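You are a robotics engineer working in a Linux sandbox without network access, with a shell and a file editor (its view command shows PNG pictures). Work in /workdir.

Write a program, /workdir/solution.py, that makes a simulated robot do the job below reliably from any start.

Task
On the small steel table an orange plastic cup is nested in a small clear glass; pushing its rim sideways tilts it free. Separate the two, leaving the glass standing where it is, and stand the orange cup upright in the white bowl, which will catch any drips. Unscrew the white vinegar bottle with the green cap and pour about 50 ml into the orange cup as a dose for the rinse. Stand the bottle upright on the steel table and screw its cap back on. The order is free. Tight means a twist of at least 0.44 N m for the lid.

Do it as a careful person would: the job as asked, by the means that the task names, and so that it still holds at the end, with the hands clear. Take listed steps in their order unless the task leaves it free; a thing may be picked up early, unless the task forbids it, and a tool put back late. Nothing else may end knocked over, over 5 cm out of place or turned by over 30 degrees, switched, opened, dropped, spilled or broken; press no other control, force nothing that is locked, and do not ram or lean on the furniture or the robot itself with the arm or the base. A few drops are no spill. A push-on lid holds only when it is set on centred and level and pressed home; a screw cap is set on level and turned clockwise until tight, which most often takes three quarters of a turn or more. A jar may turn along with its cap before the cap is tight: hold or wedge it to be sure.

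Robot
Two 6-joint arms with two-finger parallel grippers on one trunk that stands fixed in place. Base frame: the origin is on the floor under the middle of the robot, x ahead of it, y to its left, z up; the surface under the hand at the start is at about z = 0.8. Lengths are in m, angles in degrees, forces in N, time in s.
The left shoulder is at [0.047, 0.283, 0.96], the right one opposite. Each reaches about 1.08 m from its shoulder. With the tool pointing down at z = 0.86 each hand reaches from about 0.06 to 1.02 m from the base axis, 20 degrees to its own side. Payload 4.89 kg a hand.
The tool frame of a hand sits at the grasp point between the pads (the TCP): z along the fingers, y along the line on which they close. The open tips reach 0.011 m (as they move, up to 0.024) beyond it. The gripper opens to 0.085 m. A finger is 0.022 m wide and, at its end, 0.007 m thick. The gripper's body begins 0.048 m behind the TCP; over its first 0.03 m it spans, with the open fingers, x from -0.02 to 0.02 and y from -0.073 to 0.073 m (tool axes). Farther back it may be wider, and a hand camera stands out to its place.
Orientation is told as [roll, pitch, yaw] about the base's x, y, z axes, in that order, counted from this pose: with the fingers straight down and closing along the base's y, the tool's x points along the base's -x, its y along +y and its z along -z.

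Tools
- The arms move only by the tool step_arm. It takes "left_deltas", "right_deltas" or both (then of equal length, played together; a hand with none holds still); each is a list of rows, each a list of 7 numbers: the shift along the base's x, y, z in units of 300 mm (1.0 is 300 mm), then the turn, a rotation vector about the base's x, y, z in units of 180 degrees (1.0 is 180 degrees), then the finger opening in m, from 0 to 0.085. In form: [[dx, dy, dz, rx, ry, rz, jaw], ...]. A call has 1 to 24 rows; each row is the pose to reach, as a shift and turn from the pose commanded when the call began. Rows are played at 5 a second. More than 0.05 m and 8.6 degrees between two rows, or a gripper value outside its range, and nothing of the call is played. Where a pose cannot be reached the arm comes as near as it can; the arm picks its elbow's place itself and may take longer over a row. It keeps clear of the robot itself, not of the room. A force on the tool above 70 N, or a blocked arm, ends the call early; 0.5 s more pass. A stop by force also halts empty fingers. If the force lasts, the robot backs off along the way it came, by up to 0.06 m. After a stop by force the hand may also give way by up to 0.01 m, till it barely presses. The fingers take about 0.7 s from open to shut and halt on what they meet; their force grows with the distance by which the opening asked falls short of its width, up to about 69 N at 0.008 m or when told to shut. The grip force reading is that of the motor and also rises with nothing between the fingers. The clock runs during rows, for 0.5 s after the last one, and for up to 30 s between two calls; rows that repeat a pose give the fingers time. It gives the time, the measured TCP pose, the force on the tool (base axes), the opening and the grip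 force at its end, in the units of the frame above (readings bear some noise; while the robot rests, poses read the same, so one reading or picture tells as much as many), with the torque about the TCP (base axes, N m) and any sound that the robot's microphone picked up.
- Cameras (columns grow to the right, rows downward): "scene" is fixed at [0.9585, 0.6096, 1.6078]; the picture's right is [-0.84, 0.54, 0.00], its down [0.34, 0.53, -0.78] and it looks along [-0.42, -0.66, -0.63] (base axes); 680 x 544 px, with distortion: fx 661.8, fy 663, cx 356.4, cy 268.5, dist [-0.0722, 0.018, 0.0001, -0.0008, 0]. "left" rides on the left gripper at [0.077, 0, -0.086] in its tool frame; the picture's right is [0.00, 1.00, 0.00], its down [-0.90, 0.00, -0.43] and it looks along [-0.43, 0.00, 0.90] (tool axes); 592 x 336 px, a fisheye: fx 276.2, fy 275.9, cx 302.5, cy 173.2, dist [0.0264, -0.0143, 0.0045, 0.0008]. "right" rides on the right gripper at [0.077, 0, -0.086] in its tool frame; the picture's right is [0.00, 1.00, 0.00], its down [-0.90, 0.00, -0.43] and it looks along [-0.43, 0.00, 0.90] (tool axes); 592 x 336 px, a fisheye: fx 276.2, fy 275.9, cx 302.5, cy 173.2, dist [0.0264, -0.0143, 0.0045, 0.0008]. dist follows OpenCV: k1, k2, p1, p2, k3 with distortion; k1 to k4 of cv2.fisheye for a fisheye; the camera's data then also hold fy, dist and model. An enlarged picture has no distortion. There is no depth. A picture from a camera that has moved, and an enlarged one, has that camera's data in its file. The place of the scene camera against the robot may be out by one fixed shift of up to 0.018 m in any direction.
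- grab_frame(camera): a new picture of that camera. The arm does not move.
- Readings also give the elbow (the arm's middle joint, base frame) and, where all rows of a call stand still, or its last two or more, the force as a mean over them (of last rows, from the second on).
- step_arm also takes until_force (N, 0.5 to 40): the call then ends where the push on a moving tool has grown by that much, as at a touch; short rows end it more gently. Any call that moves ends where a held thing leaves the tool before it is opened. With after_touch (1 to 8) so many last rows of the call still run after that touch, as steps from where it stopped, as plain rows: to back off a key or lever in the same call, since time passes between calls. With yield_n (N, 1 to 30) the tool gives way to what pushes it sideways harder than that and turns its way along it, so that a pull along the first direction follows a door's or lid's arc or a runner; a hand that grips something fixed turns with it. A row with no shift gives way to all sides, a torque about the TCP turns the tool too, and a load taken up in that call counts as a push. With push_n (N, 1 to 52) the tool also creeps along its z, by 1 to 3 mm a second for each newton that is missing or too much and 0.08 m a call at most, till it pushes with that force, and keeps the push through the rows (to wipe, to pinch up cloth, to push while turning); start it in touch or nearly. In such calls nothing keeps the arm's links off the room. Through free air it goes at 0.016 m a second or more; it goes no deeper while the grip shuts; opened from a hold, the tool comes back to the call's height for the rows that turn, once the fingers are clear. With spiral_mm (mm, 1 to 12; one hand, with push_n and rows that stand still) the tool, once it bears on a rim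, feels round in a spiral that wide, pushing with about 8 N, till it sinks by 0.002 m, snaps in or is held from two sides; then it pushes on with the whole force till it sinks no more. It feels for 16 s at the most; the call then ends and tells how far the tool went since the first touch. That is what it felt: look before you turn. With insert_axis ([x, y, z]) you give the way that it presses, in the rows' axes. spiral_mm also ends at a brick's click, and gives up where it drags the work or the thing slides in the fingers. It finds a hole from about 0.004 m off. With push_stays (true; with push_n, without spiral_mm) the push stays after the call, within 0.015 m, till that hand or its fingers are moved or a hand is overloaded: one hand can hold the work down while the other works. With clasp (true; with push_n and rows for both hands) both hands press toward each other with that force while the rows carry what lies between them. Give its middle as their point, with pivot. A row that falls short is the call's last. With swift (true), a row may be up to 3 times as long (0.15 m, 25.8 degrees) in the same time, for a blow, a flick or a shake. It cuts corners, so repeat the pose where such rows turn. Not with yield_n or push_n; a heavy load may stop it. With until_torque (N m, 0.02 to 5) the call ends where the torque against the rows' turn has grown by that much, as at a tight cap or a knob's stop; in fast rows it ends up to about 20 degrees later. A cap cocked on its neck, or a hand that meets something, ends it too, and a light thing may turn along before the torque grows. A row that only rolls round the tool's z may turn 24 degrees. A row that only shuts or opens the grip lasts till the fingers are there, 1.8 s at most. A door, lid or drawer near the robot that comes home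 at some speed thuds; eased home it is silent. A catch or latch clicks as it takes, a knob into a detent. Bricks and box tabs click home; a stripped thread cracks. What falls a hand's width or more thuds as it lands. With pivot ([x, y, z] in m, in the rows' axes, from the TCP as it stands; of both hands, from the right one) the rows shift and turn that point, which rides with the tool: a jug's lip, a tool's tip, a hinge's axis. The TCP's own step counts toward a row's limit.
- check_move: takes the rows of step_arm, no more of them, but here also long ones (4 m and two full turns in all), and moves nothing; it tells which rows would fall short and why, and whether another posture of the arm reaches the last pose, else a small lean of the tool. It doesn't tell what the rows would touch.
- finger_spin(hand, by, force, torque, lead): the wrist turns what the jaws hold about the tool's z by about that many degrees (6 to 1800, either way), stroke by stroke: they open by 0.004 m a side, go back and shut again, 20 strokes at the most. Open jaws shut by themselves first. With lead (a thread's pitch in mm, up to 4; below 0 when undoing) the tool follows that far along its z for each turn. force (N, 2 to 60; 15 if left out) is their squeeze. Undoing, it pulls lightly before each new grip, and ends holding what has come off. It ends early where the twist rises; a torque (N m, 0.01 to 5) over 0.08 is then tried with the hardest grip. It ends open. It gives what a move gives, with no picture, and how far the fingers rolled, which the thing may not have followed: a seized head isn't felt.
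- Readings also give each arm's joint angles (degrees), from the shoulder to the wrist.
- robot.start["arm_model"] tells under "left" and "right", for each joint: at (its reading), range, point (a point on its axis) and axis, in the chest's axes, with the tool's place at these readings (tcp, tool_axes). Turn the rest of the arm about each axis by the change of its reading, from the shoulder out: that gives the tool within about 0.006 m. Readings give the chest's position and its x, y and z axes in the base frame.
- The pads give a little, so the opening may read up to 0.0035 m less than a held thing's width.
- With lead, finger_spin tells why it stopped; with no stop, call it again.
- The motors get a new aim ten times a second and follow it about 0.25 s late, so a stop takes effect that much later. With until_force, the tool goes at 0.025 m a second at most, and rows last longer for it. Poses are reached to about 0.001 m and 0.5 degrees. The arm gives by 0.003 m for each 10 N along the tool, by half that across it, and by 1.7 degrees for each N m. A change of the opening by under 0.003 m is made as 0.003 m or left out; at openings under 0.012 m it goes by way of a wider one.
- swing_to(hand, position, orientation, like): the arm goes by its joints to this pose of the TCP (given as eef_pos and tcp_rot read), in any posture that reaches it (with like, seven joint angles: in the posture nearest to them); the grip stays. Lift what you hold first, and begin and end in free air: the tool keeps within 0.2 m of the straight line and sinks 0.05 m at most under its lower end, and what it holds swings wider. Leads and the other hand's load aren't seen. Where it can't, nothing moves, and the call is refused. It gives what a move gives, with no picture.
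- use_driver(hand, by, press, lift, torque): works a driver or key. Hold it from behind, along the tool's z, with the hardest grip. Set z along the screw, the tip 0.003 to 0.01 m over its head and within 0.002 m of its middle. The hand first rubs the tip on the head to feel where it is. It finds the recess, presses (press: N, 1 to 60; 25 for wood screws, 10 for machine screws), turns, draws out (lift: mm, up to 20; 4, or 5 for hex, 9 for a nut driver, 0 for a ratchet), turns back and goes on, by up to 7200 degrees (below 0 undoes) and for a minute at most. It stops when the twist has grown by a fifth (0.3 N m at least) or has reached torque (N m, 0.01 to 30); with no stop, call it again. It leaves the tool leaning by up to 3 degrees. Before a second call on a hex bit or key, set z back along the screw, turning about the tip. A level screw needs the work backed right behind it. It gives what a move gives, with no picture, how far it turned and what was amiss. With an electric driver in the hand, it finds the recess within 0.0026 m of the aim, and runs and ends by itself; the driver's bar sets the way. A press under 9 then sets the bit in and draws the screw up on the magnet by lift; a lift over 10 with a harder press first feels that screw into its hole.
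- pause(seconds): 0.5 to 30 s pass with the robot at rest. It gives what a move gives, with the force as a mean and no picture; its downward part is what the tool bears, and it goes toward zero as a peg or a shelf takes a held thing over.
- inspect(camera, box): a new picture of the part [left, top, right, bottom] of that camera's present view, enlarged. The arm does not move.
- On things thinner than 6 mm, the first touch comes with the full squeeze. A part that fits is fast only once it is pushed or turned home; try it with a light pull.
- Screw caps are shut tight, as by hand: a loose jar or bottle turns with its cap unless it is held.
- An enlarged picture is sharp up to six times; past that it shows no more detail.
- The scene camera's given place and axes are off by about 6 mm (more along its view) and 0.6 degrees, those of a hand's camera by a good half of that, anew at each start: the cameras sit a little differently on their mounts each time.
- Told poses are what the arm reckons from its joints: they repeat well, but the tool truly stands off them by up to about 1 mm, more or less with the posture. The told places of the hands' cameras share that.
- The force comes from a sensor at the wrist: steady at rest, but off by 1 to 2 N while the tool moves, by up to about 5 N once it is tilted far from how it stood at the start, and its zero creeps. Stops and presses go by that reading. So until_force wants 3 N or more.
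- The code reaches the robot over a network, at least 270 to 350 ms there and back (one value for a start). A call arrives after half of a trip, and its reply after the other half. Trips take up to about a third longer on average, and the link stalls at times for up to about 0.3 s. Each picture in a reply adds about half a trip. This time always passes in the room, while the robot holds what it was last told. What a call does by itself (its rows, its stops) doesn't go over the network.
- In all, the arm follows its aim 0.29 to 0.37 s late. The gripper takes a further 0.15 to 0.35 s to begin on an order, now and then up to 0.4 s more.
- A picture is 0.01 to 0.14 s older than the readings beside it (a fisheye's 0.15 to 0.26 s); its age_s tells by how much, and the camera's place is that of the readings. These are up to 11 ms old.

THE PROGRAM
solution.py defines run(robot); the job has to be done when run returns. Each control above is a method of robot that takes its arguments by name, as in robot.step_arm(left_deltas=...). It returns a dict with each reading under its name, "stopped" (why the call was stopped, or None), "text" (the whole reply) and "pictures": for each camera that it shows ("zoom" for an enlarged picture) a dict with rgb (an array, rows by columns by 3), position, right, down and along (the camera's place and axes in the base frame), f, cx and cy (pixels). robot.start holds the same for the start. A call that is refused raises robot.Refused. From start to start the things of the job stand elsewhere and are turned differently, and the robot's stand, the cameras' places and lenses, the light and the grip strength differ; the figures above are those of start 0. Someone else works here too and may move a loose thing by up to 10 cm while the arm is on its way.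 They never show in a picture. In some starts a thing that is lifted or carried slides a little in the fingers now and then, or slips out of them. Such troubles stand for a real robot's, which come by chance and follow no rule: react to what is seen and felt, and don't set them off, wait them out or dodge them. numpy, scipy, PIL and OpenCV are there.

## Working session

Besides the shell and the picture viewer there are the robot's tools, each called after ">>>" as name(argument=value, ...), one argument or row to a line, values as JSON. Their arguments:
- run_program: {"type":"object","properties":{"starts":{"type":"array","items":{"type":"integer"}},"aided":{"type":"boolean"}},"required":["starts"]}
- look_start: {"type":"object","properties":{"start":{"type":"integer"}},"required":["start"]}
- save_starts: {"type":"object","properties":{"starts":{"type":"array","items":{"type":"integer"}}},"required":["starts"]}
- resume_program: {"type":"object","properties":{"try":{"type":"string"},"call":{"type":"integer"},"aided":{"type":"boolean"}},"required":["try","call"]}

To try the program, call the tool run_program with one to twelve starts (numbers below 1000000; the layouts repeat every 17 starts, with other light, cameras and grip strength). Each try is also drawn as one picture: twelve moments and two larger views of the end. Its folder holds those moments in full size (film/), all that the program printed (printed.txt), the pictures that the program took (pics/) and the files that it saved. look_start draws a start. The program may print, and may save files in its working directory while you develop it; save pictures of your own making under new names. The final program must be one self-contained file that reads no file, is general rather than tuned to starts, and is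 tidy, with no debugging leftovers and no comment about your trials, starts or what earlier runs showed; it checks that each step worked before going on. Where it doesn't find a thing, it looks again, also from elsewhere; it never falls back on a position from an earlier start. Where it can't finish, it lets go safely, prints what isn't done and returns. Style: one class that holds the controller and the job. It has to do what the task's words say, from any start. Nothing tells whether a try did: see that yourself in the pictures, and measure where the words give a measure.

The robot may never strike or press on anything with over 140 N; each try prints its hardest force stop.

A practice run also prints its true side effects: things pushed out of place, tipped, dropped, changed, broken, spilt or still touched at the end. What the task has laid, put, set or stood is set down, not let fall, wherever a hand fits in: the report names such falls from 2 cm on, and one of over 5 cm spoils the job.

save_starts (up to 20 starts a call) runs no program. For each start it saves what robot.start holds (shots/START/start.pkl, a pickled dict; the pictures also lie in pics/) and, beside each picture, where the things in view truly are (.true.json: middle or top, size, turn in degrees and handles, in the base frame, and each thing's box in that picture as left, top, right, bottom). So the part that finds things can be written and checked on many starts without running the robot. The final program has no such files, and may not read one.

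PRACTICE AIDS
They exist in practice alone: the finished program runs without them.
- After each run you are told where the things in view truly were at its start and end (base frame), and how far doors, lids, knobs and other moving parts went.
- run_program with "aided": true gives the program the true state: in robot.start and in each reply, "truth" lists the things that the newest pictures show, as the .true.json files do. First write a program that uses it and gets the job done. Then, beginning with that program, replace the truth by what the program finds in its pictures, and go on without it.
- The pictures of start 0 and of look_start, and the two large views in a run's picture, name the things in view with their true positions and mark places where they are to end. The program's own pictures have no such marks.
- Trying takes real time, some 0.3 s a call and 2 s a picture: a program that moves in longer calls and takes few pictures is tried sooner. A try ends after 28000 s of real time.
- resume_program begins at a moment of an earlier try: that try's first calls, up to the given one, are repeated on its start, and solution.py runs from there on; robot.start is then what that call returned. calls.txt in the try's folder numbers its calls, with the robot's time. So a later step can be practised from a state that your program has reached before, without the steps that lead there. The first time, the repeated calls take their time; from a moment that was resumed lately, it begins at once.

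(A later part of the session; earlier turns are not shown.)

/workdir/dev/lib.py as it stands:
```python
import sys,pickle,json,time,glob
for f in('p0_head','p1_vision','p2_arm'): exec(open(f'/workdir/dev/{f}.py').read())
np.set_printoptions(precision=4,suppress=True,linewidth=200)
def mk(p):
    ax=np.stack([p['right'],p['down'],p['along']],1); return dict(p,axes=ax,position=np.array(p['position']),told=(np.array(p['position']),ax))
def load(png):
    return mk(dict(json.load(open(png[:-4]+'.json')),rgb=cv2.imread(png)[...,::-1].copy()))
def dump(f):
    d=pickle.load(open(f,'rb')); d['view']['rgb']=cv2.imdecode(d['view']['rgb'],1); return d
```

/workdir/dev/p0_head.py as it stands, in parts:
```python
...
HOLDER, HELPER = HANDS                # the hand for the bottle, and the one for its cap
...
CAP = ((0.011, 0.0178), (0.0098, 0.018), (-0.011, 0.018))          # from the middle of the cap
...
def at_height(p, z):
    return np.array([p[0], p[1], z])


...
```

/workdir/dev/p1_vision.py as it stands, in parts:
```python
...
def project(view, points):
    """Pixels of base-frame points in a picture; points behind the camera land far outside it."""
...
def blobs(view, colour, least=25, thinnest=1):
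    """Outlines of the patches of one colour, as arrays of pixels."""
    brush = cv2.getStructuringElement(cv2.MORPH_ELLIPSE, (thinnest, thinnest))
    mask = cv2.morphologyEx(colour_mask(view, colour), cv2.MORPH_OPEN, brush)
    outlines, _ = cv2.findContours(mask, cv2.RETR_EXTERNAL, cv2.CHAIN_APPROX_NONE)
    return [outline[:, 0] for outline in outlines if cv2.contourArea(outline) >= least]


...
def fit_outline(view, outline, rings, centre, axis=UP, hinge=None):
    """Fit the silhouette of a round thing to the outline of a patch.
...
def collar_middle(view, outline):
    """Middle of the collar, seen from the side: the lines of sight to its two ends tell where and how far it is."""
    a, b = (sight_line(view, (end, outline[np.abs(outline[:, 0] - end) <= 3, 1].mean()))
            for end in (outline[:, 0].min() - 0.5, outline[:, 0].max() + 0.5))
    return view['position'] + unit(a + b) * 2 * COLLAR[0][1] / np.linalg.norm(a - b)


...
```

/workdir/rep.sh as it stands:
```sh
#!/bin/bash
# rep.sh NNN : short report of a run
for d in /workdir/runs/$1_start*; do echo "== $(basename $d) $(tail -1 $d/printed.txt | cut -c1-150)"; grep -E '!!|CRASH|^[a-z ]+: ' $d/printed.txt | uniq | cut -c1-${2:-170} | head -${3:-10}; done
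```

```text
truly, parts that move: stud press lever turns from 0 (shut) to 19 (open) degrees: -0 at the start, -0 to -0 on the way, -0 at the end; press ram slides from 0 (shut) to 42 (open) mm: -0 at the start, -0 to -0 on the way, -0 at the end
 sank and bears again, or is held from two sides; the commanded pose is now the measured one'} [0.5533, 0.1023, 1.0162] 0.0347 [0.555, 0.102, 1.004] | rolled None
[181 316 r1379] tighten
[183 348 r1447]    stop: the twist at the wrist rose to the torque asked for | heard: None
[183 348 r1447]     finger_spin {'time': 347.9, 'fingers rolled': 256.0, 'strokes': 4} [0.5548, 0.1035, 1.0131] 0.052 [0.556, 0.103, 1.001] | rolled 256.0
[185 350 r1458]    see bottle right 0.02 [0.5549 0.1033 1.    ] sc 0.99 dz 0.9 err [-1.1  0.3]
[185 350 r1458] leave_bottle
..........................................................................................................................................................................................................................................................................................................................................................................................................................................................................................................................................................................................................................................................................................................................................................................................................................................................................................................................................................................................................................................................................................................................................................................................................................................................................................................................................................................................................................................................................................................................................................................................................................................................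..................................................................................................................................................................................................................................................................................................................
END [] poured 55.3 t 366 calls 190 cpu 13

start 31: the program ran to its end; ended at 336 s after 206 calls; force stops 0; side effects: open vinegar tipped; open vinegar is still touched; open vinegar/cap is still touched; picture: runs/019_start31/film.png
truly, at the start (base frame, m): dosing cup middle [0.74, 0.104, 0.843], turned 90.0 degrees; breakfast bowl middle [0.601, 0.055, 0.827], turned 54.0 degrees; cleaning vinegar bottle middle [0.448, 0.207, 0.904], turned 111.0 degrees; ware table top [0.6, 0.03, 0.8], turned 90.0 degrees; lid middle [0.448, 0.207, 1.0], turned 111.0 degrees; stud press lever middle [0.599, -0.38, 1.089], turned to -0.0 degrees (shut 0.0, open 19.0); press ram middle [0.64, -0.38, 0.991], slid to -0.0 (shut 0.0, open 0.042); apron strap middle [0.498, -0.375, 0.862], its own corners [[0.536, -0.509, 0.861], [0.544, -0.249, 0.861], [0.473, -0.243, 0.861], [0.464, -0.501, 0.862]], 100% lying open
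truly, at the end (base frame, m): dosing cup middle [0.601, 0.055, 0.839], turned 70.0 degrees; breakfast bowl middle [0.601, 0.055, 0.827], turned 54.0 degrees; cleaning vinegar bottle middle [0.426, 0.42, 1.2], turned 87.0 degrees; ware table top [0.6, 0.03, 0.8], turned 90.0 degrees; lid middle [0.341, -0.3, 1.252], turned 50.0 degrees; stud press lever middle [0.599, -0.38, 1.089], turned to -0.0 degrees (shut 0.0, open 19.0); press ram middle [0.64, -0.38, 0.991], slid to -0.0 (shut 0.0, open 0.042); apron strap middle [0.498, -0.375, 0.862], its own corners [[0.536, -0.509, 0.861], [0.544, -0.249, 0.861], [0.473, -0.243, 0.861], [0.464, -0.501, 0.862]], 100% lying open
truly, parts that move: stud press lever turns from 0 (shut) to 19 (open) degrees: -0 at the start, -0 to -0 on the way, -0 at the end; press ram slides from 0 (shut) to 42 (open) mm: -0 at the start, -0 to -0 on the way, -0 at the end
 neck are not both seen')
seat cap: the cap and the neck are not both seen
[201 323 r1445] !! recover
[203 326 r1453]   see cup scene None [0.604 0.054 0.874] sc 0.47 dz 0.0 err [ 3. -1.]
[203 326 r1453]   see bowl scene None [0.606 0.05  0.853] sc 0.74 dz 0.0 err [ 5. -5.]
[203 326 r1453]   see mug scene None [0.866 0.02  0.875] sc 0.88 dz 0.0 err [  6. -18.]
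[204 326 r1456] !! after {'bottle': ([0.447, 0.206, 0.904], 0, 204), 'cup': ([0.601, 0.055, 0.839], 0, 204), 'cap': ([0.448, 0.208, 1.059], 0, 204)}
............................................................................................................................................................................................................................................................................................................................................................................................................................................................................................................................................................................................................................................................................................................................................................................................................................................................................................................................................................................................................................................................................................................................................................................................................................................................................................................................................................................................................................................................................................................................................................................................................................................................................................................................................................................................................................................................................................................................................................................
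END ['stand the bottle up and screw its cap tight'] poured 53.3 t 336 calls 206 cpu 14

start 32: the program ran to its end; ended at 393 s after 204 calls; force stops 0; side effects: none; picture: runs/019_start32/film.png
truly, at the start (base frame, m): dosing cup middle [0.79, 0.19, 0.843], turned 90.0 degrees; breakfast bowl middle [0.586, -0.022, 0.827], turned -124.0 degrees; cleaning vinegar bottle middle [0.485, 0.24, 0.904], turned -146.0 degrees; ware table top [0.65, 0.08, 0.8], turned 90.0 degrees; lid middle [0.485, 0.24, 1.0], turned -146.0 degrees; stud press lever middle [0.649, -0.33, 1.089], turned to -0.0 degrees (shut 0.0, open 19.0)
truly, at the end (base frame, m): dosing cup middle [0.585, -0.023, 0.839], turned 70.0 degrees; breakfast bowl middle [0.586, -0.022, 0.827], turned -124.0 degrees; cleaning vinegar bottle middle [0.49, 0.248, 0.904], turned -145.0 degrees; ware table top [0.65, 0.08, 0.8], turned 90.0 degrees; lid middle [0.49, 0.248, 1.001], turned -83.0 degrees; stud press lever middle [0.649, -0.33, 1.089], turned to -0.0 degrees (shut 0.0, open 19.0); press ram middle [0.69, -0.33, 0.991], slid to -0.0 (shut 0.0, open 0.042); apron strap middle [0.548, -0.325, 0.862], its own corners [[0.586, -0.459, 0.861], [0.594, -0.199, 0.861], [0.523, -0.193, 0.861], [0.514, -0.451, 0.862]], 100% lying open
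truly, parts that move: stud press lever turns from 0 (shut) to 19 (open) degrees: -0 at the start, -0 to -0 on the way, -0 at the end; press ram slides from 0 (shut) to 42 (open) mm: -0 at the start, -0 to -0 on the way, -0 at the end
sank and bears again, or is held from two sides; the commanded pose is now the measured one'} [0.4895, 0.2476, 1.0161] 0.0356 [0.489, 0.248, 1.004] | rolled None
[195 342 r1563] tighten
[197 374 r1668]    stop: the twist at the wrist rose to the torque asked for | heard: None
[197 374 r1668]     finger_spin {'time': 373.7, 'fingers rolled': 267.0, 'strokes': 4} [0.4897, 0.2478, 1.013] 0.0528 [0.489, 0.248, 1.001] | rolled 267.0
[199 376 r1681]    see bottle right 0.02 [0.4886 0.2481 1.    ] sc 0.98 dz -1.3 err [-1.4  0.1]
[199 376 r1681] leave_bottle
.......................................................................................................................................................................................................................................................................................................................................................................................................................................................................................................................................................................................................................................................................................................................................................................................................................................................................................................................................................................................................................................................................................................................................................................................................................................................................................................................................................................................................................................................................................................................................................................................................................................................................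.....................................................................................................................................................................................................................................................................................................
END [] poured 52.8 t 393 calls 204 cpu 12

start 33: the program ran to its end; ended at 400 s after 212 calls; force stops 0; side effects: none; picture: runs/019_start33/film.png
truly, at the start (base frame, m): dosing cup middle [0.676, 0.02, 0.843], turned 90.0 degrees; breakfast bowl middle [0.458, -0.025, 0.827], turned 26.0 degrees; cleaning vinegar bottle middle [0.373, 0.116, 0.904], turned -76.0 degrees; ware table top [0.65, 0.03, 0.8], turned 90.0 degrees; stud press lever middle [0.649, -0.38, 1.089], turned to -0.0 degrees (shut 0.0, open 19.0); press ram middle [0.69, -0.38, 0.991], slid to -0.0 (shut 0.0, open 0.042); apron strap middle [0.548, -0.375, 0.862], its own corners [[0.586, -0.509, 0.861], [0.594, -0.249, 0.861], [0.523, -0.243, 0.861], [0.514, -0.501, 0.862]], 100% lying open; lid middle [0.373, 0.116, 1.0], turned -76.0 degrees; lid middle [0.94, -0.27, 1.11], turned -100.0 degrees; small glass middle [0.676, 0.02, 0.825], turned 90.0 degrees; softener bottle middle [0.94, -0.27, 0.989], turned -100.0 degrees; breakfast cup middle [0.796, -0.046, 0.838], turned 90.0 degrees; press stud middle [0.78, -0.485, 0.863], turned 90.0 degrees
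truly, at the end (base frame, m): dosing cup middle [0.458, -0.025, 0.839], turned 75.0 degrees; breakfast bowl middle [0.458, -0.025, 0.827], turned 26.0 degrees; cleaning vinegar bottle middle [0.371, 0.116, 0.904], turned -76.0 degrees; ware table top [0.65, 0.03, 0.8], turned 90.0 degrees; stud press lever middle [0.649, -0.38, 1.089], turned to -0.0 degrees (shut 0.0, open 19.0); lid middle [0.371, 0.116, 1.001], turned -171.0 degrees; press ram middle [0.69, -0.38, 0.991], slid to -0.0 (shut 0.0, open 0.042)
truly, parts that move: stud press lever turns from 0 (shut) to 19 (open) degrees: -0 at the start, -0 to -0 on the way, -0 at the end; press ram slides from 0 (shut) to 42 (open) mm: -0 at the start, -0 to -0 on the way, -0 at the end
t sank and bears again, or is held from two sides; the commanded pose is now the measured one'} [0.3714, 0.1161, 1.0126] 0.0354 [0.371, 0.116, 1.004] | rolled None
[203 349 r1464] tighten
[205 381 r1567]    stop: the twist at the wrist rose to the torque asked for | heard: None
[205 381 r1567]     finger_spin {'time': 381.1, 'fingers rolled': 265.0, 'strokes': 4} [0.3708, 0.116, 1.0129] 0.052 [0.371, 0.116, 1.001] | rolled 265.0
[207 384 r1580]    see bottle right 0.02 [0.3703 0.1165 1.    ] sc 1.00 dz 0.3 err [-0.7  0.5]
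[207 384 r1580] leave_bottle
............................................................................................................................................................................................................................................................................................................................................................................................................................................................................................................................................................................................................................................................................................................................................................................................................................................................................................................................................................................................................................................................................................................................................................................................................................................................................................................................................................................................................................................................................................................................................................................................................................................................................................................................................................................................................................................................................................................................................................................
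END [] poured 50.4 t 399 calls 212 cpu 12
```

```bash
cd /workdir
./rep.sh 019 170 7 | grep -v '!! after' | grep -v '^[a-z ]*: ' | grep -v '!! recover'
```

```text
== 019_start20 END ['pour the dose', 'stand the bottle up and screw its cap tight'] poured 0.0 t 302 calls 156 cpu 34
[69 132 r363]  !! raised RuntimeError('the fingers did not get round the bottle')
[96 183 r470]  !! raised RuntimeError('the fingers did not get round the bottle')
== 019_start21 END ['pour the dose', 'stand the bottle up and screw its cap tight'] poured 0.0 t 354 calls 182 cpu 35
[96 178 r480]  !! raised RuntimeError('the fingers did not get round the bottle')
[123 233 r598]  !! raised RuntimeError('the fingers did not get round the bottle')
== 019_start22 END [] poured 56.3 t 369 calls 202 cpu 12
== 019_start23 END [] poured 53.8 t 375 calls 196 cpu 12
== 019_start26 END [] poured 60.3 t 393 calls 200 cpu 14
== 019_start27 END [] poured 53.3 t 371 calls 211 cpu 13
== 019_start28 END [] poured 52.3 t 368 calls 190 cpu 14
== 019_start29 END [] poured 60.8 t 391 calls 203 cpu 13
== 019_start30 END [] poured 55.3 t 366 calls 190 cpu 13
== 019_start31 END ['stand the bottle up and screw its cap tight'] poured 53.3 t 336 calls 206 cpu 14
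[186 306 r1392]   !! raised RuntimeError('the cap and the neck are not both seen')
[186 306 r1392]  !! raised RuntimeError('the cap and the neck are not both seen')
[191 312 r1409]   !! raised RuntimeError('the cap and the neck are not both seen')
[191 312 r1409]  !! raised RuntimeError('the cap and the neck are not both seen')
== 019_start32 END [] poured 52.8 t 393 calls 204 cpu 12
[165 284 r1408]  !! slid bottle [-4.5 -0.6 -3.6] tilt 2
== 019_start33 END [] poured 50.4 t 399 calls 212 cpu 12
[194 332 r1409]   !! slid cap [ 0.   0.6 -3. ] tilt 0
```

```bash
cd /workdir && for s in 20 21; do grep -E "see|camera|table" runs/019_start$s/printed.txt | grep -v "right 0.02" | head -13 | cut -c1-150; echo; done; sed -n '/seat_cap/,$p' runs/019_start31/printed.txt | head -9 | cut -c1-170; for s in 26 29 22; do grep "t .* tilt .* ml" runs/019_start$s/printed.txt | tail -9 | cut -d']' -f2- | cut -c1-90; echo; done
```

```text
[11 20 r44]     camera right [ 0.9  1.5 -2.3 -0.3  1.8  1.3] miss 0.12
[11 20 r44]     see bottle right 0.03 [0.4386 0.0346 1.    ] sc 0.99 dz -1.0 err [ 0.6 -0.4]
[16 29 r64]    see bottle scene 0.045 none
[16 29 r64]    see bowl scene 0.045 none
[16 29 r64]    see cup scene None [ 0.76  -0.065  0.878] sc 0.92 dz 0.0 err [-30.  15.]
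[16 29 r64]    see mug scene None [ 0.888 -0.149  0.875] sc 0.87 dz 0.0
[16 29 r64]     table [ 0.65  -0.015  0.8  ] [0.65, -0.02, 0.8]
[19 35 r83]     see cup right None [ 0.792 -0.081  0.878] sc 0.79 dz 0.0 err [ 2. -1.]
[19 35 r83]     table [ 0.65  -0.015  0.8  ] [0.65, -0.02, 0.8]
[32 54 r153]    see bowl scene None [0.33  0.077 0.853] sc 0.56 dz 0.0 err [-239.    5.]
[32 54 r153]    see bottle scene None none
[42 72 r219]    see bottle scene None [0.368  0.0581 1.    ] sc 0.68 dz 30.4 err [-70.   23.1]
[42 72 r219]    see bowl scene None [0.536 0.089 0.853] sc 0.59 dz 0.0 err [-33.  17.]

[2 3 r7]    see bottle scene None none
[4 6 r15]     see bottle right None none
[6 9 r22]     see bottle right None none
[8 13 r30]     see bottle right None [0.2876 0.1681 1.    ] sc 0.75 dz -2.9 err [6.6 1.1]
[18 30 r69]     camera right [ 2.5 -3.9 -0.7  3.3  0.3 -2.8] miss 0.16
[18 30 r69]     see bottle right 0.03 [0.2818 0.167  1.    ] sc 0.99 dz -0.8 err [ 0.8 -0. ]
[23 41 r100]    see bottle scene 0.045 none
[23 41 r100]    see bowl scene 0.045 none
[23 41 r100]    see cup scene None [0.609 0.078 0.878] sc 0.91 dz 0.0 err [-47.   8.]
[23 41 r100]    see mug scene None [ 0.737 -0.004  0.875] sc 0.89 dz 0.0 err [-39.  -8.]
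[23 41 r100]     table [0.615 0.06  0.8  ] [0.6, 0.08, 0.8]
[25 45 r113]       see bottle left 0.02 [0.2851 0.1635 1.    ] sc 0.95 dz -5.4 err [ 4.1 -3.5]
[27 48 r123]      see bottle left 0.02 [0.2849 0.1658 1.    ] sc 0.91 dz -6.0 err [ 3.9 -1.2]

[184 302 r1379] seat_cap
[184 302 r1379]  line_up_cap
[186 306 r1392]     hold cap False w 0.0349 [ 0.1  0.  12.2] [ 0.    -0.003 -1.   ] tilt 0.4 err [-1.5 -0.9  0.3] true tilt 0 true in tool [-1.6 -0.3 12.5]
[186 306 r1392]   !! raised RuntimeError('the cap and the neck are not both seen')
[186 306 r1392]  !! raised RuntimeError('the cap and the neck are not both seen')
seat cap: the cap and the neck are not both seen
[186 306 r1392] !! recover
[188 309 r1399]   see cup scene None [0.604 0.054 0.874] sc 0.47 dz 0.0 err [ 3. -1.]
[188 309 r1399]   see bowl scene None [0.606 0.05  0.853] sc 0.74 dz 0.0 err [ 5. -5.]
    t 247.9 tilt 91.1 ml 35.4 fz -3.8 mean [-6.02, -1.63, -3.95] true tilt 90
    t 249.8 tilt 91.5 ml 36.3 fz -4.2 mean None true tilt 91
    t 251.8 tilt 91.5 ml 41.3 fz -3.9 mean [-5.71, -1.42, -3.91] true tilt 91
    t 253.9 tilt 91.5 ml 45.1 fz -4.0 mean [-5.61, -1.43, -3.94] true tilt 91
    t 255.9 tilt 91.5 ml 46.5 fz -4.1 mean [-5.61, -1.41, -3.93] true tilt 91
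    t 257.7 tilt 91.9 ml 48.4 fz -3.7 mean None true tilt 91
    t 259.9 tilt 91.9 ml 49.4 fz -3.9 mean [-5.74, -1.45, -3.91] true tilt 91
    t 261.8 tilt 92.8 ml 51.8 fz -3.7 mean None true tilt 92
    t 266.5 tilt 84.8 ml 60.3 fz -3.6 mean [-5.6, -1.47, -3.56] true tilt 84

    t 247.3 tilt 88.7 ml 22.8 fz -6.4 mean None true tilt 89
    t 249.2 tilt 88.7 ml 33.1 fz -6.2 mean [-2.24, 3.6, -6.29] true tilt 89
    t 251.1 tilt 88.7 ml 41.8 fz -6.2 mean [-2.27, 3.62, -6.23] true tilt 89
    t 253.2 tilt 88.7 ml 44.1 fz -6.1 mean [-2.24, 3.61, -6.13] true tilt 89
    t 255.1 tilt 89.1 ml 45.1 fz -6.2 mean None true tilt 89
    t 257.0 tilt 89.1 ml 45.1 fz -6.1 mean [-2.15, 3.62, -6.04] true tilt 89
    t 258.7 tilt 90.0 ml 46.5 fz -5.8 mean None true tilt 90
    t 260.6 tilt 90.0 ml 53.8 fz -5.9 mean [-2.21, 3.72, -5.82] true tilt 90
    t 265.1 tilt 82.0 ml 60.8 fz -4.9 mean [-2.66, 3.48, -5.15] true tilt 82

    t 237.6 tilt 90.5 ml 30.5 fz -3.3 mean [0.44, 1.2, -3.24] true tilt 91
    t 239.3 tilt 91.0 ml 38.6 fz -3.0 mean None true tilt 91
    t 241.2 tilt 91.0 ml 43.7 fz -2.8 mean [0.46, 1.21, -2.87] true tilt 91
    t 243.0 tilt 91.0 ml 45.1 fz -2.9 mean [0.48, 1.23, -2.86] true tilt 91
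    t 244.7 tilt 91.4 ml 45.1 fz -2.8 mean None true tilt 91
    t 246.5 tilt 91.4 ml 47.9 fz -3.0 mean [0.47, 1.24, -2.89] true tilt 91
    t 248.4 tilt 91.4 ml 48.4 fz -2.9 mean [0.5, 1.25, -2.85] true tilt 91
    t 250.0 tilt 92.2 ml 52.8 fz -3.1 mean None true tilt 92
    t 254.4 tilt 84.2 ml 56.3 fz -2.4 mean [0.49, 0.84, -2.48] true tilt 85
```

```bash
cd /workdir && cat > /tmp/v1.py <<'EOF'
exec(open('/workdir/dev/lib.py').read())
from PIL import Image
ims=[]
for S in (20,21):
    d=dump(sorted(glob.glob(f'runs/019_start{S}/d*_recover.pkl'))[0]); v=d['view']; im=v['rgb'].copy()
    print(v['position'],v['axes'].T,v['f'],v['cx'],v['cy'],v['dist'])
    for n,z in(('cap',1.0),('cup',.874),('bowl',.853),('mug',.875)):
        if d['truth'][n]:
            u=project(v,at_height(d['truth'][n]['centre'],z)); cv2.circle(im,tuple(u.astype(int)),4,(255,0,0),-1)
    ims.append(im)
f=sorted(glob.glob('runs/019_start31/d*_cap.pkl')); print(f)
row=[cv2.resize(dump(x)['view']['rgb'],(340,340)) for x in f[:4]]
Image.fromarray(np.vstack([np.hstack(ims),np.hstack(row)])).save('/tmp/a.png')
EOF
python3 /tmp/v1.py
```

```text
[ 1.336  -0.2591  1.4607] [[ 0.2847  0.9586  0.    ]
 [ 0.6096 -0.1811 -0.7718]
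 [-0.7398  0.2197 -0.6359]] 506.0 356.4 268.5 [-0.0722  0.018   0.0001 -0.0008  0.    ]
[1.2988 0.0616 1.5482] [[ 0.0869  0.9962  0.    ]
 [ 0.6701 -0.0584 -0.74  ]
 [-0.7372  0.0643 -0.6726]] 500.4 356.4 268.5 [-0.0722  0.018   0.0001 -0.0008  0.    ]
['runs/019_start31/d071_cap.pkl', 'runs/019_start31/d075_cap.pkl', 'runs/019_start31/d184_cap.pkl', 'runs/019_start31/d186_cap.pkl', 'runs/019_start31/d191_cap.pkl', 'runs/019_start31/d196_cap.pkl', 'runs/019_start31/d201_cap.pkl']
```

View /tmp/a.png

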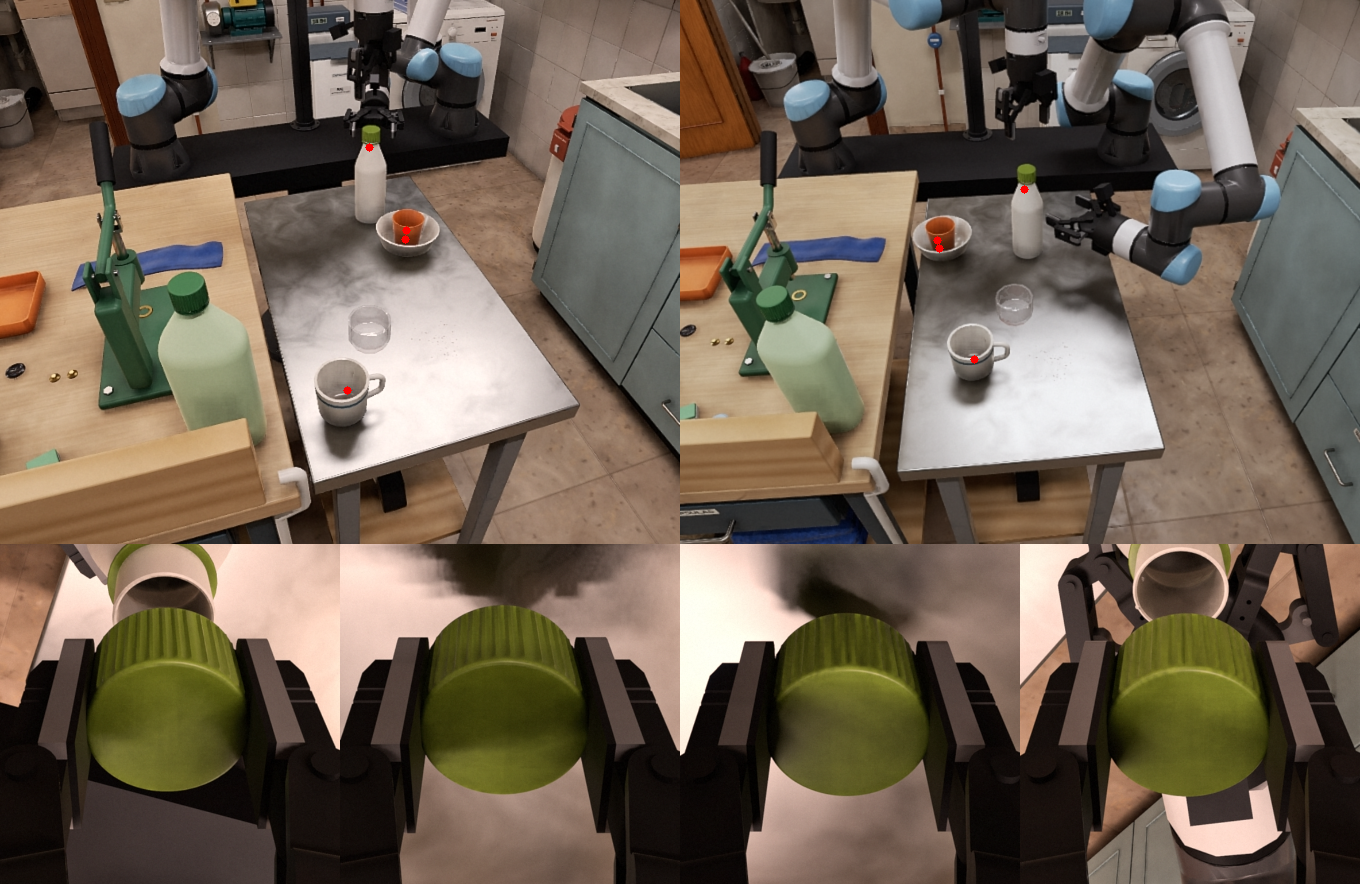

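```bash
cd /workdir && cat > /tmp/v2.py <<'EOF'
exec(open('/workdir/dev/lib.py').read())
from PIL import Image
rows=[];bad=[]
for f in sorted(glob.glob('runs/01[679]_start*/d*_cap.pkl')):
    d=dump(f); v=d['view']; p,rot=d['pose']; o,a=d['held']; t=d['truth']['cap']
    if t['centre'][2]<1.03 and t['centre'][2]>0.99: continue
    centre=p+rot@np.array([0,0,0.012]); up=rot@a
    middle, side = project(v, centre + np.outer([0, 0.012], rot[:, 1]))[:, 0]
    B=blobs(v,'green',15000,9)
    arcs = [outline[np.abs(outline[:, 0] - middle) < side - middle] for outline in B]
    fits = [fit_outline(v, arc, CAP, centre, up) for arc in arcs if len(arc) > 100]
    tt=(np.array(t['centre'])-p)@rot
    r=[(np.round(((pl-p)@rot-tt)*1000,1),round(b,2)) for pl,_,b in fits]
    rows.append((f[5:],r))
    if not r or r[0][1]<0.45 or np.abs(r[0][0]).max()>2.5: bad.append(f); print(f[5:],r)
E=np.array([r[0][0] for f,r in rows if r]); print(len(rows),E.mean(0),E.std(0),np.percentile([r[0][1] for f,r in rows if r],[0,5,25,50,100]))
ims=[]
for f in bad[:8]:
    v=dump(f)['view']; im=v['rgb'].copy()
    for o in blobs(v,'green',15000,9): cv2.polylines(im,[o],True,(255,0,0),3)
    ims.append(cv2.resize(im,(300,300)))
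ims+=[ims[0]*0]*(8-len(ims))
Image.fromarray(np.vstack([np.hstack(ims[:4]),np.hstack(ims[4:])])).save('/tmp/a.png')
EOF
OMP_NUM_THREADS=1 python3 /tmp/v2.py | tail -30
```

```text
017_start2/d195_cap.pkl [(array([-1.4,  0.1,  2.6]), 0.53)]
017_start2/d198_cap.pkl [(array([-0.7,  0.4,  2.6]), 0.53)]
017_start7/d065_cap.pkl [(array([-2.8, -0.2,  2.3]), 0.47)]
017_start7/d178_cap.pkl [(array([10.5,  0.7, -9.9]), 0.33)]
017_start7/d181_cap.pkl [(array([-2.6, -0.2,  2.9]), 0.55)]
017_start7/d184_cap.pkl [(array([-2.2,  1. ,  3.4]), 0.53)]
017_start7/d194_cap.pkl [(array([-2.3,  0.7,  2.6]), 0.54)]
017_start7/d197_cap.pkl [(array([-2.8,  0.7,  2.7]), 0.55)]
017_start7/d207_cap.pkl [(array([-2.4,  0.4,  3.5]), 0.56)]
017_start7/d213_cap.pkl [(array([-2.3,  0.8,  2.6]), 0.52)]
017_start7/d223_cap.pkl [(array([-2.3,  0.4,  3.3]), 0.54)]
017_start7/d226_cap.pkl [(array([-2.2,  0.4,  2.8]), 0.52)]
019_start26/d063_cap.pkl [(array([-2.8,  0.3,  1.4]), 0.58)]
019_start27/d071_cap.pkl [(array([-2.7, -0.5,  1.3]), 0.58)]
019_start29/d183_cap.pkl [(array([ 8.4, -0. , -5.8]), 0.3)]
019_start30/d056_cap.pkl [(array([-2.8, -1. ,  0.5]), 0.57)]
019_start30/d060_cap.pkl [(array([-2.8, -1. ,  2. ]), 0.58)]
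019_start31/d071_cap.pkl [(array([-2.8,  0.2,  2.7]), 0.51)]
019_start31/d075_cap.pkl [(array([-2.9,  1.6,  2.5]), 0.58)]
019_start31/d184_cap.pkl [(array([-27.2,   2.3,  48.3]), 0.6)]
019_start31/d186_cap.pkl [(array([-1.7,  0.8,  3. ]), 0.38)]
019_start31/d191_cap.pkl [(array([-21.9,   1.2,  20.3]), 0.35)]
019_start31/d196_cap.pkl [(array([-2.1, -0.1,  2.8]), 0.42)]
019_start31/d201_cap.pkl [(array([-16. ,   0.7,  15.1]), 0.46)]
019_start32/d067_cap.pkl [(array([-3.1, -0.2,  2.3]), 0.57)]
019_start32/d071_cap.pkl [(array([-3.5, -0.4,  3.3]), 0.6)]
019_start32/d184_cap.pkl [(array([-1.1,  1.1,  3.2]), 0.59)]
019_start32/d186_cap.pkl [(array([-1.6,  0.6,  2.8]), 0.61)]
019_start33/d074_cap.pkl [(array([-2.7, -0.4,  3.1]), 0.6)]
110 [-1.6882  0.0564  2.1709] [3.9843 0.8027 5.26  ] [0.29 0.42 0.56 0.57 0.61]
```

View /tmp/a.png

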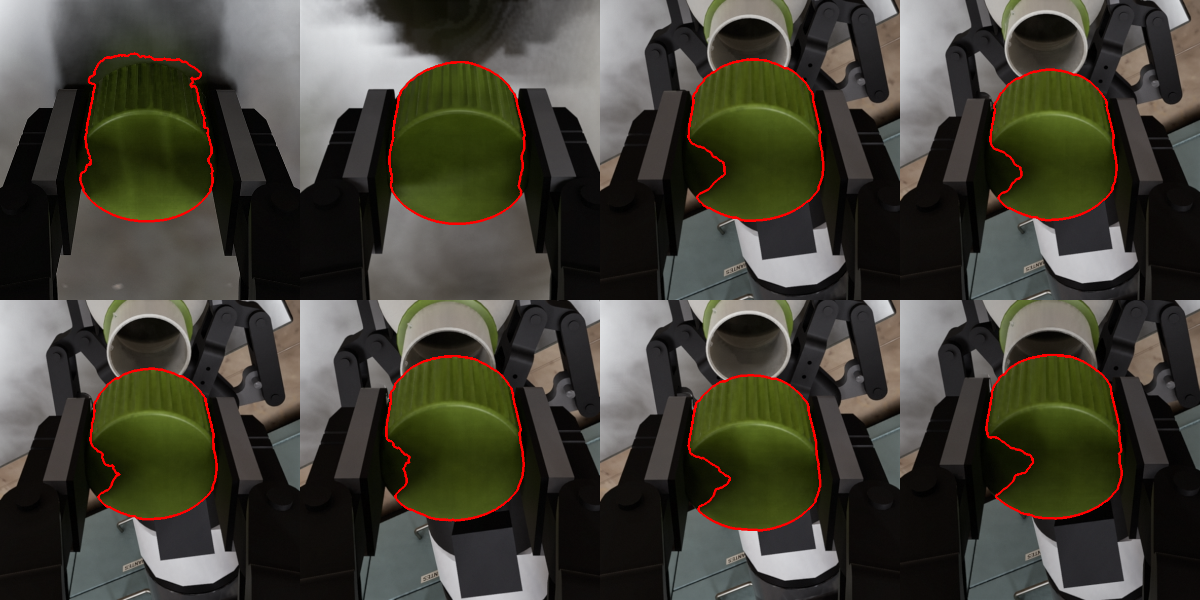

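```bash
cd /workdir && cat > /tmp/v3.py <<'EOF'
exec(open('/workdir/dev/lib.py').read())
from PIL import Image
import collections
bad=[];E=[]
for run in sorted(glob.glob('runs/01[679]_start*')):
    ref=None; out=[]
    for f in sorted(glob.glob(run+'/d*_bottle.pkl')):
        d=dump(f); v=d['view']; p,rot=d['pose']; o,a=d['held']
        B=blobs(v,'green',2000,9); mark=o+0.185*a
        c=[((collar_middle(v,b)-p)@rot,b) for b in B]
        if not c: out.append('none'); bad.append(f); continue
        s,b=min(c,key=lambda x:np.linalg.norm(x[0]-(mark if ref is None else ref)))
        if ref is None: ref=s
        e=np.round((s-ref)*1000,1); out.append(str(e))
        if np.abs(e).max()>2.5: bad.append(f)
    print(run[5:],np.round(ref*1000,1) if ref is not None else '',' '.join(out[1:]))
print(bad)
ims=[]
for f in bad[:12]:
    v=dump(f)['view']; im=v['rgb'].copy()
    for o in blobs(v,'green',2000,9): cv2.polylines(im,[o],True,(255,0,0),2)
    ims.append(cv2.resize(im,(260,260)))
ims+=[ims[0]*0]*(12-len(ims))
Image.fromarray(np.vstack([np.hstack(ims[:6]),np.hstack(ims[6:])])).save('/tmp/a.png')
EOF
OMP_NUM_THREADS=1 python3 /tmp/v3.py | sed 's/  */ /g'
```

```text
016_start0 [75.3 0.3 -6.7] 
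016_start1 [74.4 0. -4. ] [ 0.2 -0.1 -0.7] [ 0. 0. -1.1] [-0.2 0.3 -2.1]
016_start2 [75.1 0.7 -5.4] [-0.2 0.5 -1. ] [ 0.2 0.4 -1.5] [ 0. -0.1 -1. ]
016_start3 [77.4 -0.3 -5.6] [0.3 0.3 0.1] [ 0.2 0.2 -0.5] [-0.4 0.5 -3.7]
016_start5 [71.4 -3.2 -0.4] [ 0.2 0.6 -2. ] [ 0.5 0.6 -2.3] [ 0.1 1.1 -2.3]
016_start6 [75.3 -1.7 -0.2] [-0.3 0.2 0.6] [-0.2 -0.4 0.5] [-0.2 -0. -0.2]
016_start7 [75.4 -2.9 -9.6] [ 0.3 -0.1 -0. ] [0.2 0.1 1.2] [ 2.9 -2.5 -15.8]
016_start8 [76.6 -0.3 -6.5] [ 0.1 0.5 -0.1] [ 0.3 0.7 -0.3] [ 0.2 -0.4 0.9]
017_start0 [75.7 -0.3 -5.3] [-0.2 0.1 0.3] [-0.4 -0. 0.7] [-0. 0.4 -0.6] [-0. 0.2 0.2] [-0.4 0. 0.4]
017_start1 [74.2 -0. -2.7] [ 0.3 -0.1 -1. ] [ 0.8 0.1 -1.6] [ 0.3 0.1 -2.4] [ 0.2 0. -2.1] [ 0.2 -0. -1. ]
017_start2 [75.2 0.9 -4.5] [ 0.1 0.2 -0.7] [-0.1 0.1 -1.9] [-0.1 -0.1 -1.4] [ 0.2 0.1 -1.4] [ 0.2 0.1 -1.2]
017_start7 [76.2 -2.6 -9.1] [ 0.3 -0.2 0.4] [0.2 0.3 1.2] [-0.1 0.2 0.2] [ 0. -0.2 1.4] [-0. -0.3 0.7]
019_start20 
019_start21 
019_start22 [ 78.8 -2.3 -10.7] [ 0. -0.1 -0. ] [-0. -0.1 -0.4] [ 0.4 0.9 -1.7] [ 0. 0. -0.4] [ 0.1 -0.2 -0.2]
019_start23 [77.4 0.1 -8.4] [-0.4 0.1 0.5] [-0.1 -0.3 1.7] [0.1 0.1 0.8] [-0. -0.1 1.7] [-0.2 0.3 1. ]
019_start26 [ 78. -0.1 -10.4] [-0.3 -0.3 0.3] [ 0.1 -0.1 0.6] [0.1 0. 0.4] [-0.5 -0.3 -2.1] [-0.5 -0.7 -2.7]
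019_start27 [74.5 0. -5.7] [0.2 0.1 1. ] [0. 0.6 0.5] [ 0. 1. -0.1] [0.2 0.4 0.4] [0. 0.2 1.2]
019_start28 [ 75.4 1.6 -11.9] [-0.2 -0.4 0.7] [ 0.2 -0.5 0. ] [ 0.2 0. -0. ] [-0.3 -0.5 0.2] [-0.6 -0.1 0.3]
019_start29 [75.5 -1.4 -6.3] [-0.5 0.1 -0.9] [ 0.2 0.5 -2. ] [-0.5 0.8 -1.4] [-0.3 0.3 -2. ] [-0.2 0.6 -0.8]
019_start30 [78.6 -1.8 -7.6] [-0.4 -0.2 -0.6] [-0.4 -0.2 -1.8] [ 0.1 0.1 -1.3] [-0.2 -0.1 -1.4] [-0.4 -0.2 -0.3]
019_start31 [75. -0.3 -5.6] [-0.2 -0.2 -0.6] [-0.1 0.2 -0.3] [ 0.3 0.4 -1.3] [-0.2 -0.1 -0.7] [-0.3 -0. -0.5]
019_start32 [73.6 -0.8 -3.4] [-0.1 -0.1 -0.3] [ 0.2 0.4 -1.7] [ 0.3 0.7 -1. ] [-4.2 0.2 -3. ] [-4.3 -0.4 -2.3]
019_start33 [75.2 0.3 -6.8] [0.2 0.4 0.6] [-0.4 0.6 1. ] [0.1 0.8 0.9] [-0.2 0.3 1.2] [0.1 0.2 1.4]
['runs/016_start3/d073_bottle.pkl', 'runs/016_start7/d073_bottle.pkl', 'runs/019_start26/d161_bottle.pkl', 'runs/019_start32/d165_bottle.pkl', 'runs/019_start32/d167_bottle.pkl']
```

View /tmp/a.png

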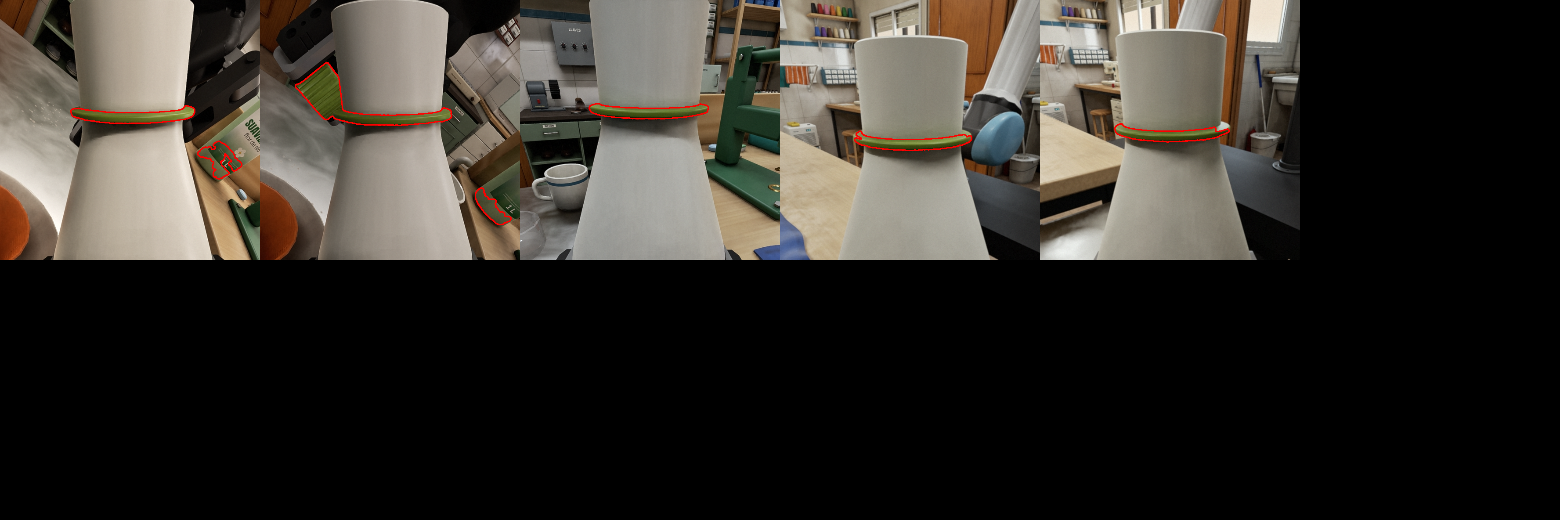

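```bash
cd /workdir; wc -l dev/*.py; cat build.sh; cat sub.py
```

```text
    75 dev/base.py
    20 dev/e1.py
    25 dev/e2.py
    22 dev/e3.py
    24 dev/e4.py
    18 dev/e5.py
    34 dev/e6.py
     9 dev/lib.py
    96 dev/mock.py
    69 dev/p0_head.py
   210 dev/p1_vision.py
   266 dev/p2_arm.py
   440 dev/p3_ctl.py
   663 dev/p4_job.py
    88 dev/p9_log.py
    12 dev/prof.py
    21 dev/room.py
    15 dev/t.py
    15 dev/tc.py
    10 dev/tp.py
    25 dev/tv.py
    15 dev/x_torque.py
  2172 total
#!/bin/bash
cd /workdir; cat dev/p0_head.py dev/p1_vision.py dev/p2_arm.py dev/p3_ctl.py dev/p4_job.py "$@" > solution.py; python3 -c "import ast;ast.parse(open('solution.py').read())"; wc -l solution.py
def sub(f,a,b):
    f='/workdir/dev/'+f; s=open(f).read(); assert s.count(a)==1,(f,s.count(a),a); open(f,'w').write(s.replace(a,b))
def cut(f,start,end,b):
    f='/workdir/dev/'+f; s=open(f).read(); i=s.index(start); j=s.index(end,i+1) if end else len(s); open(f,'w').write(s[:i]+b+s[j:])
```

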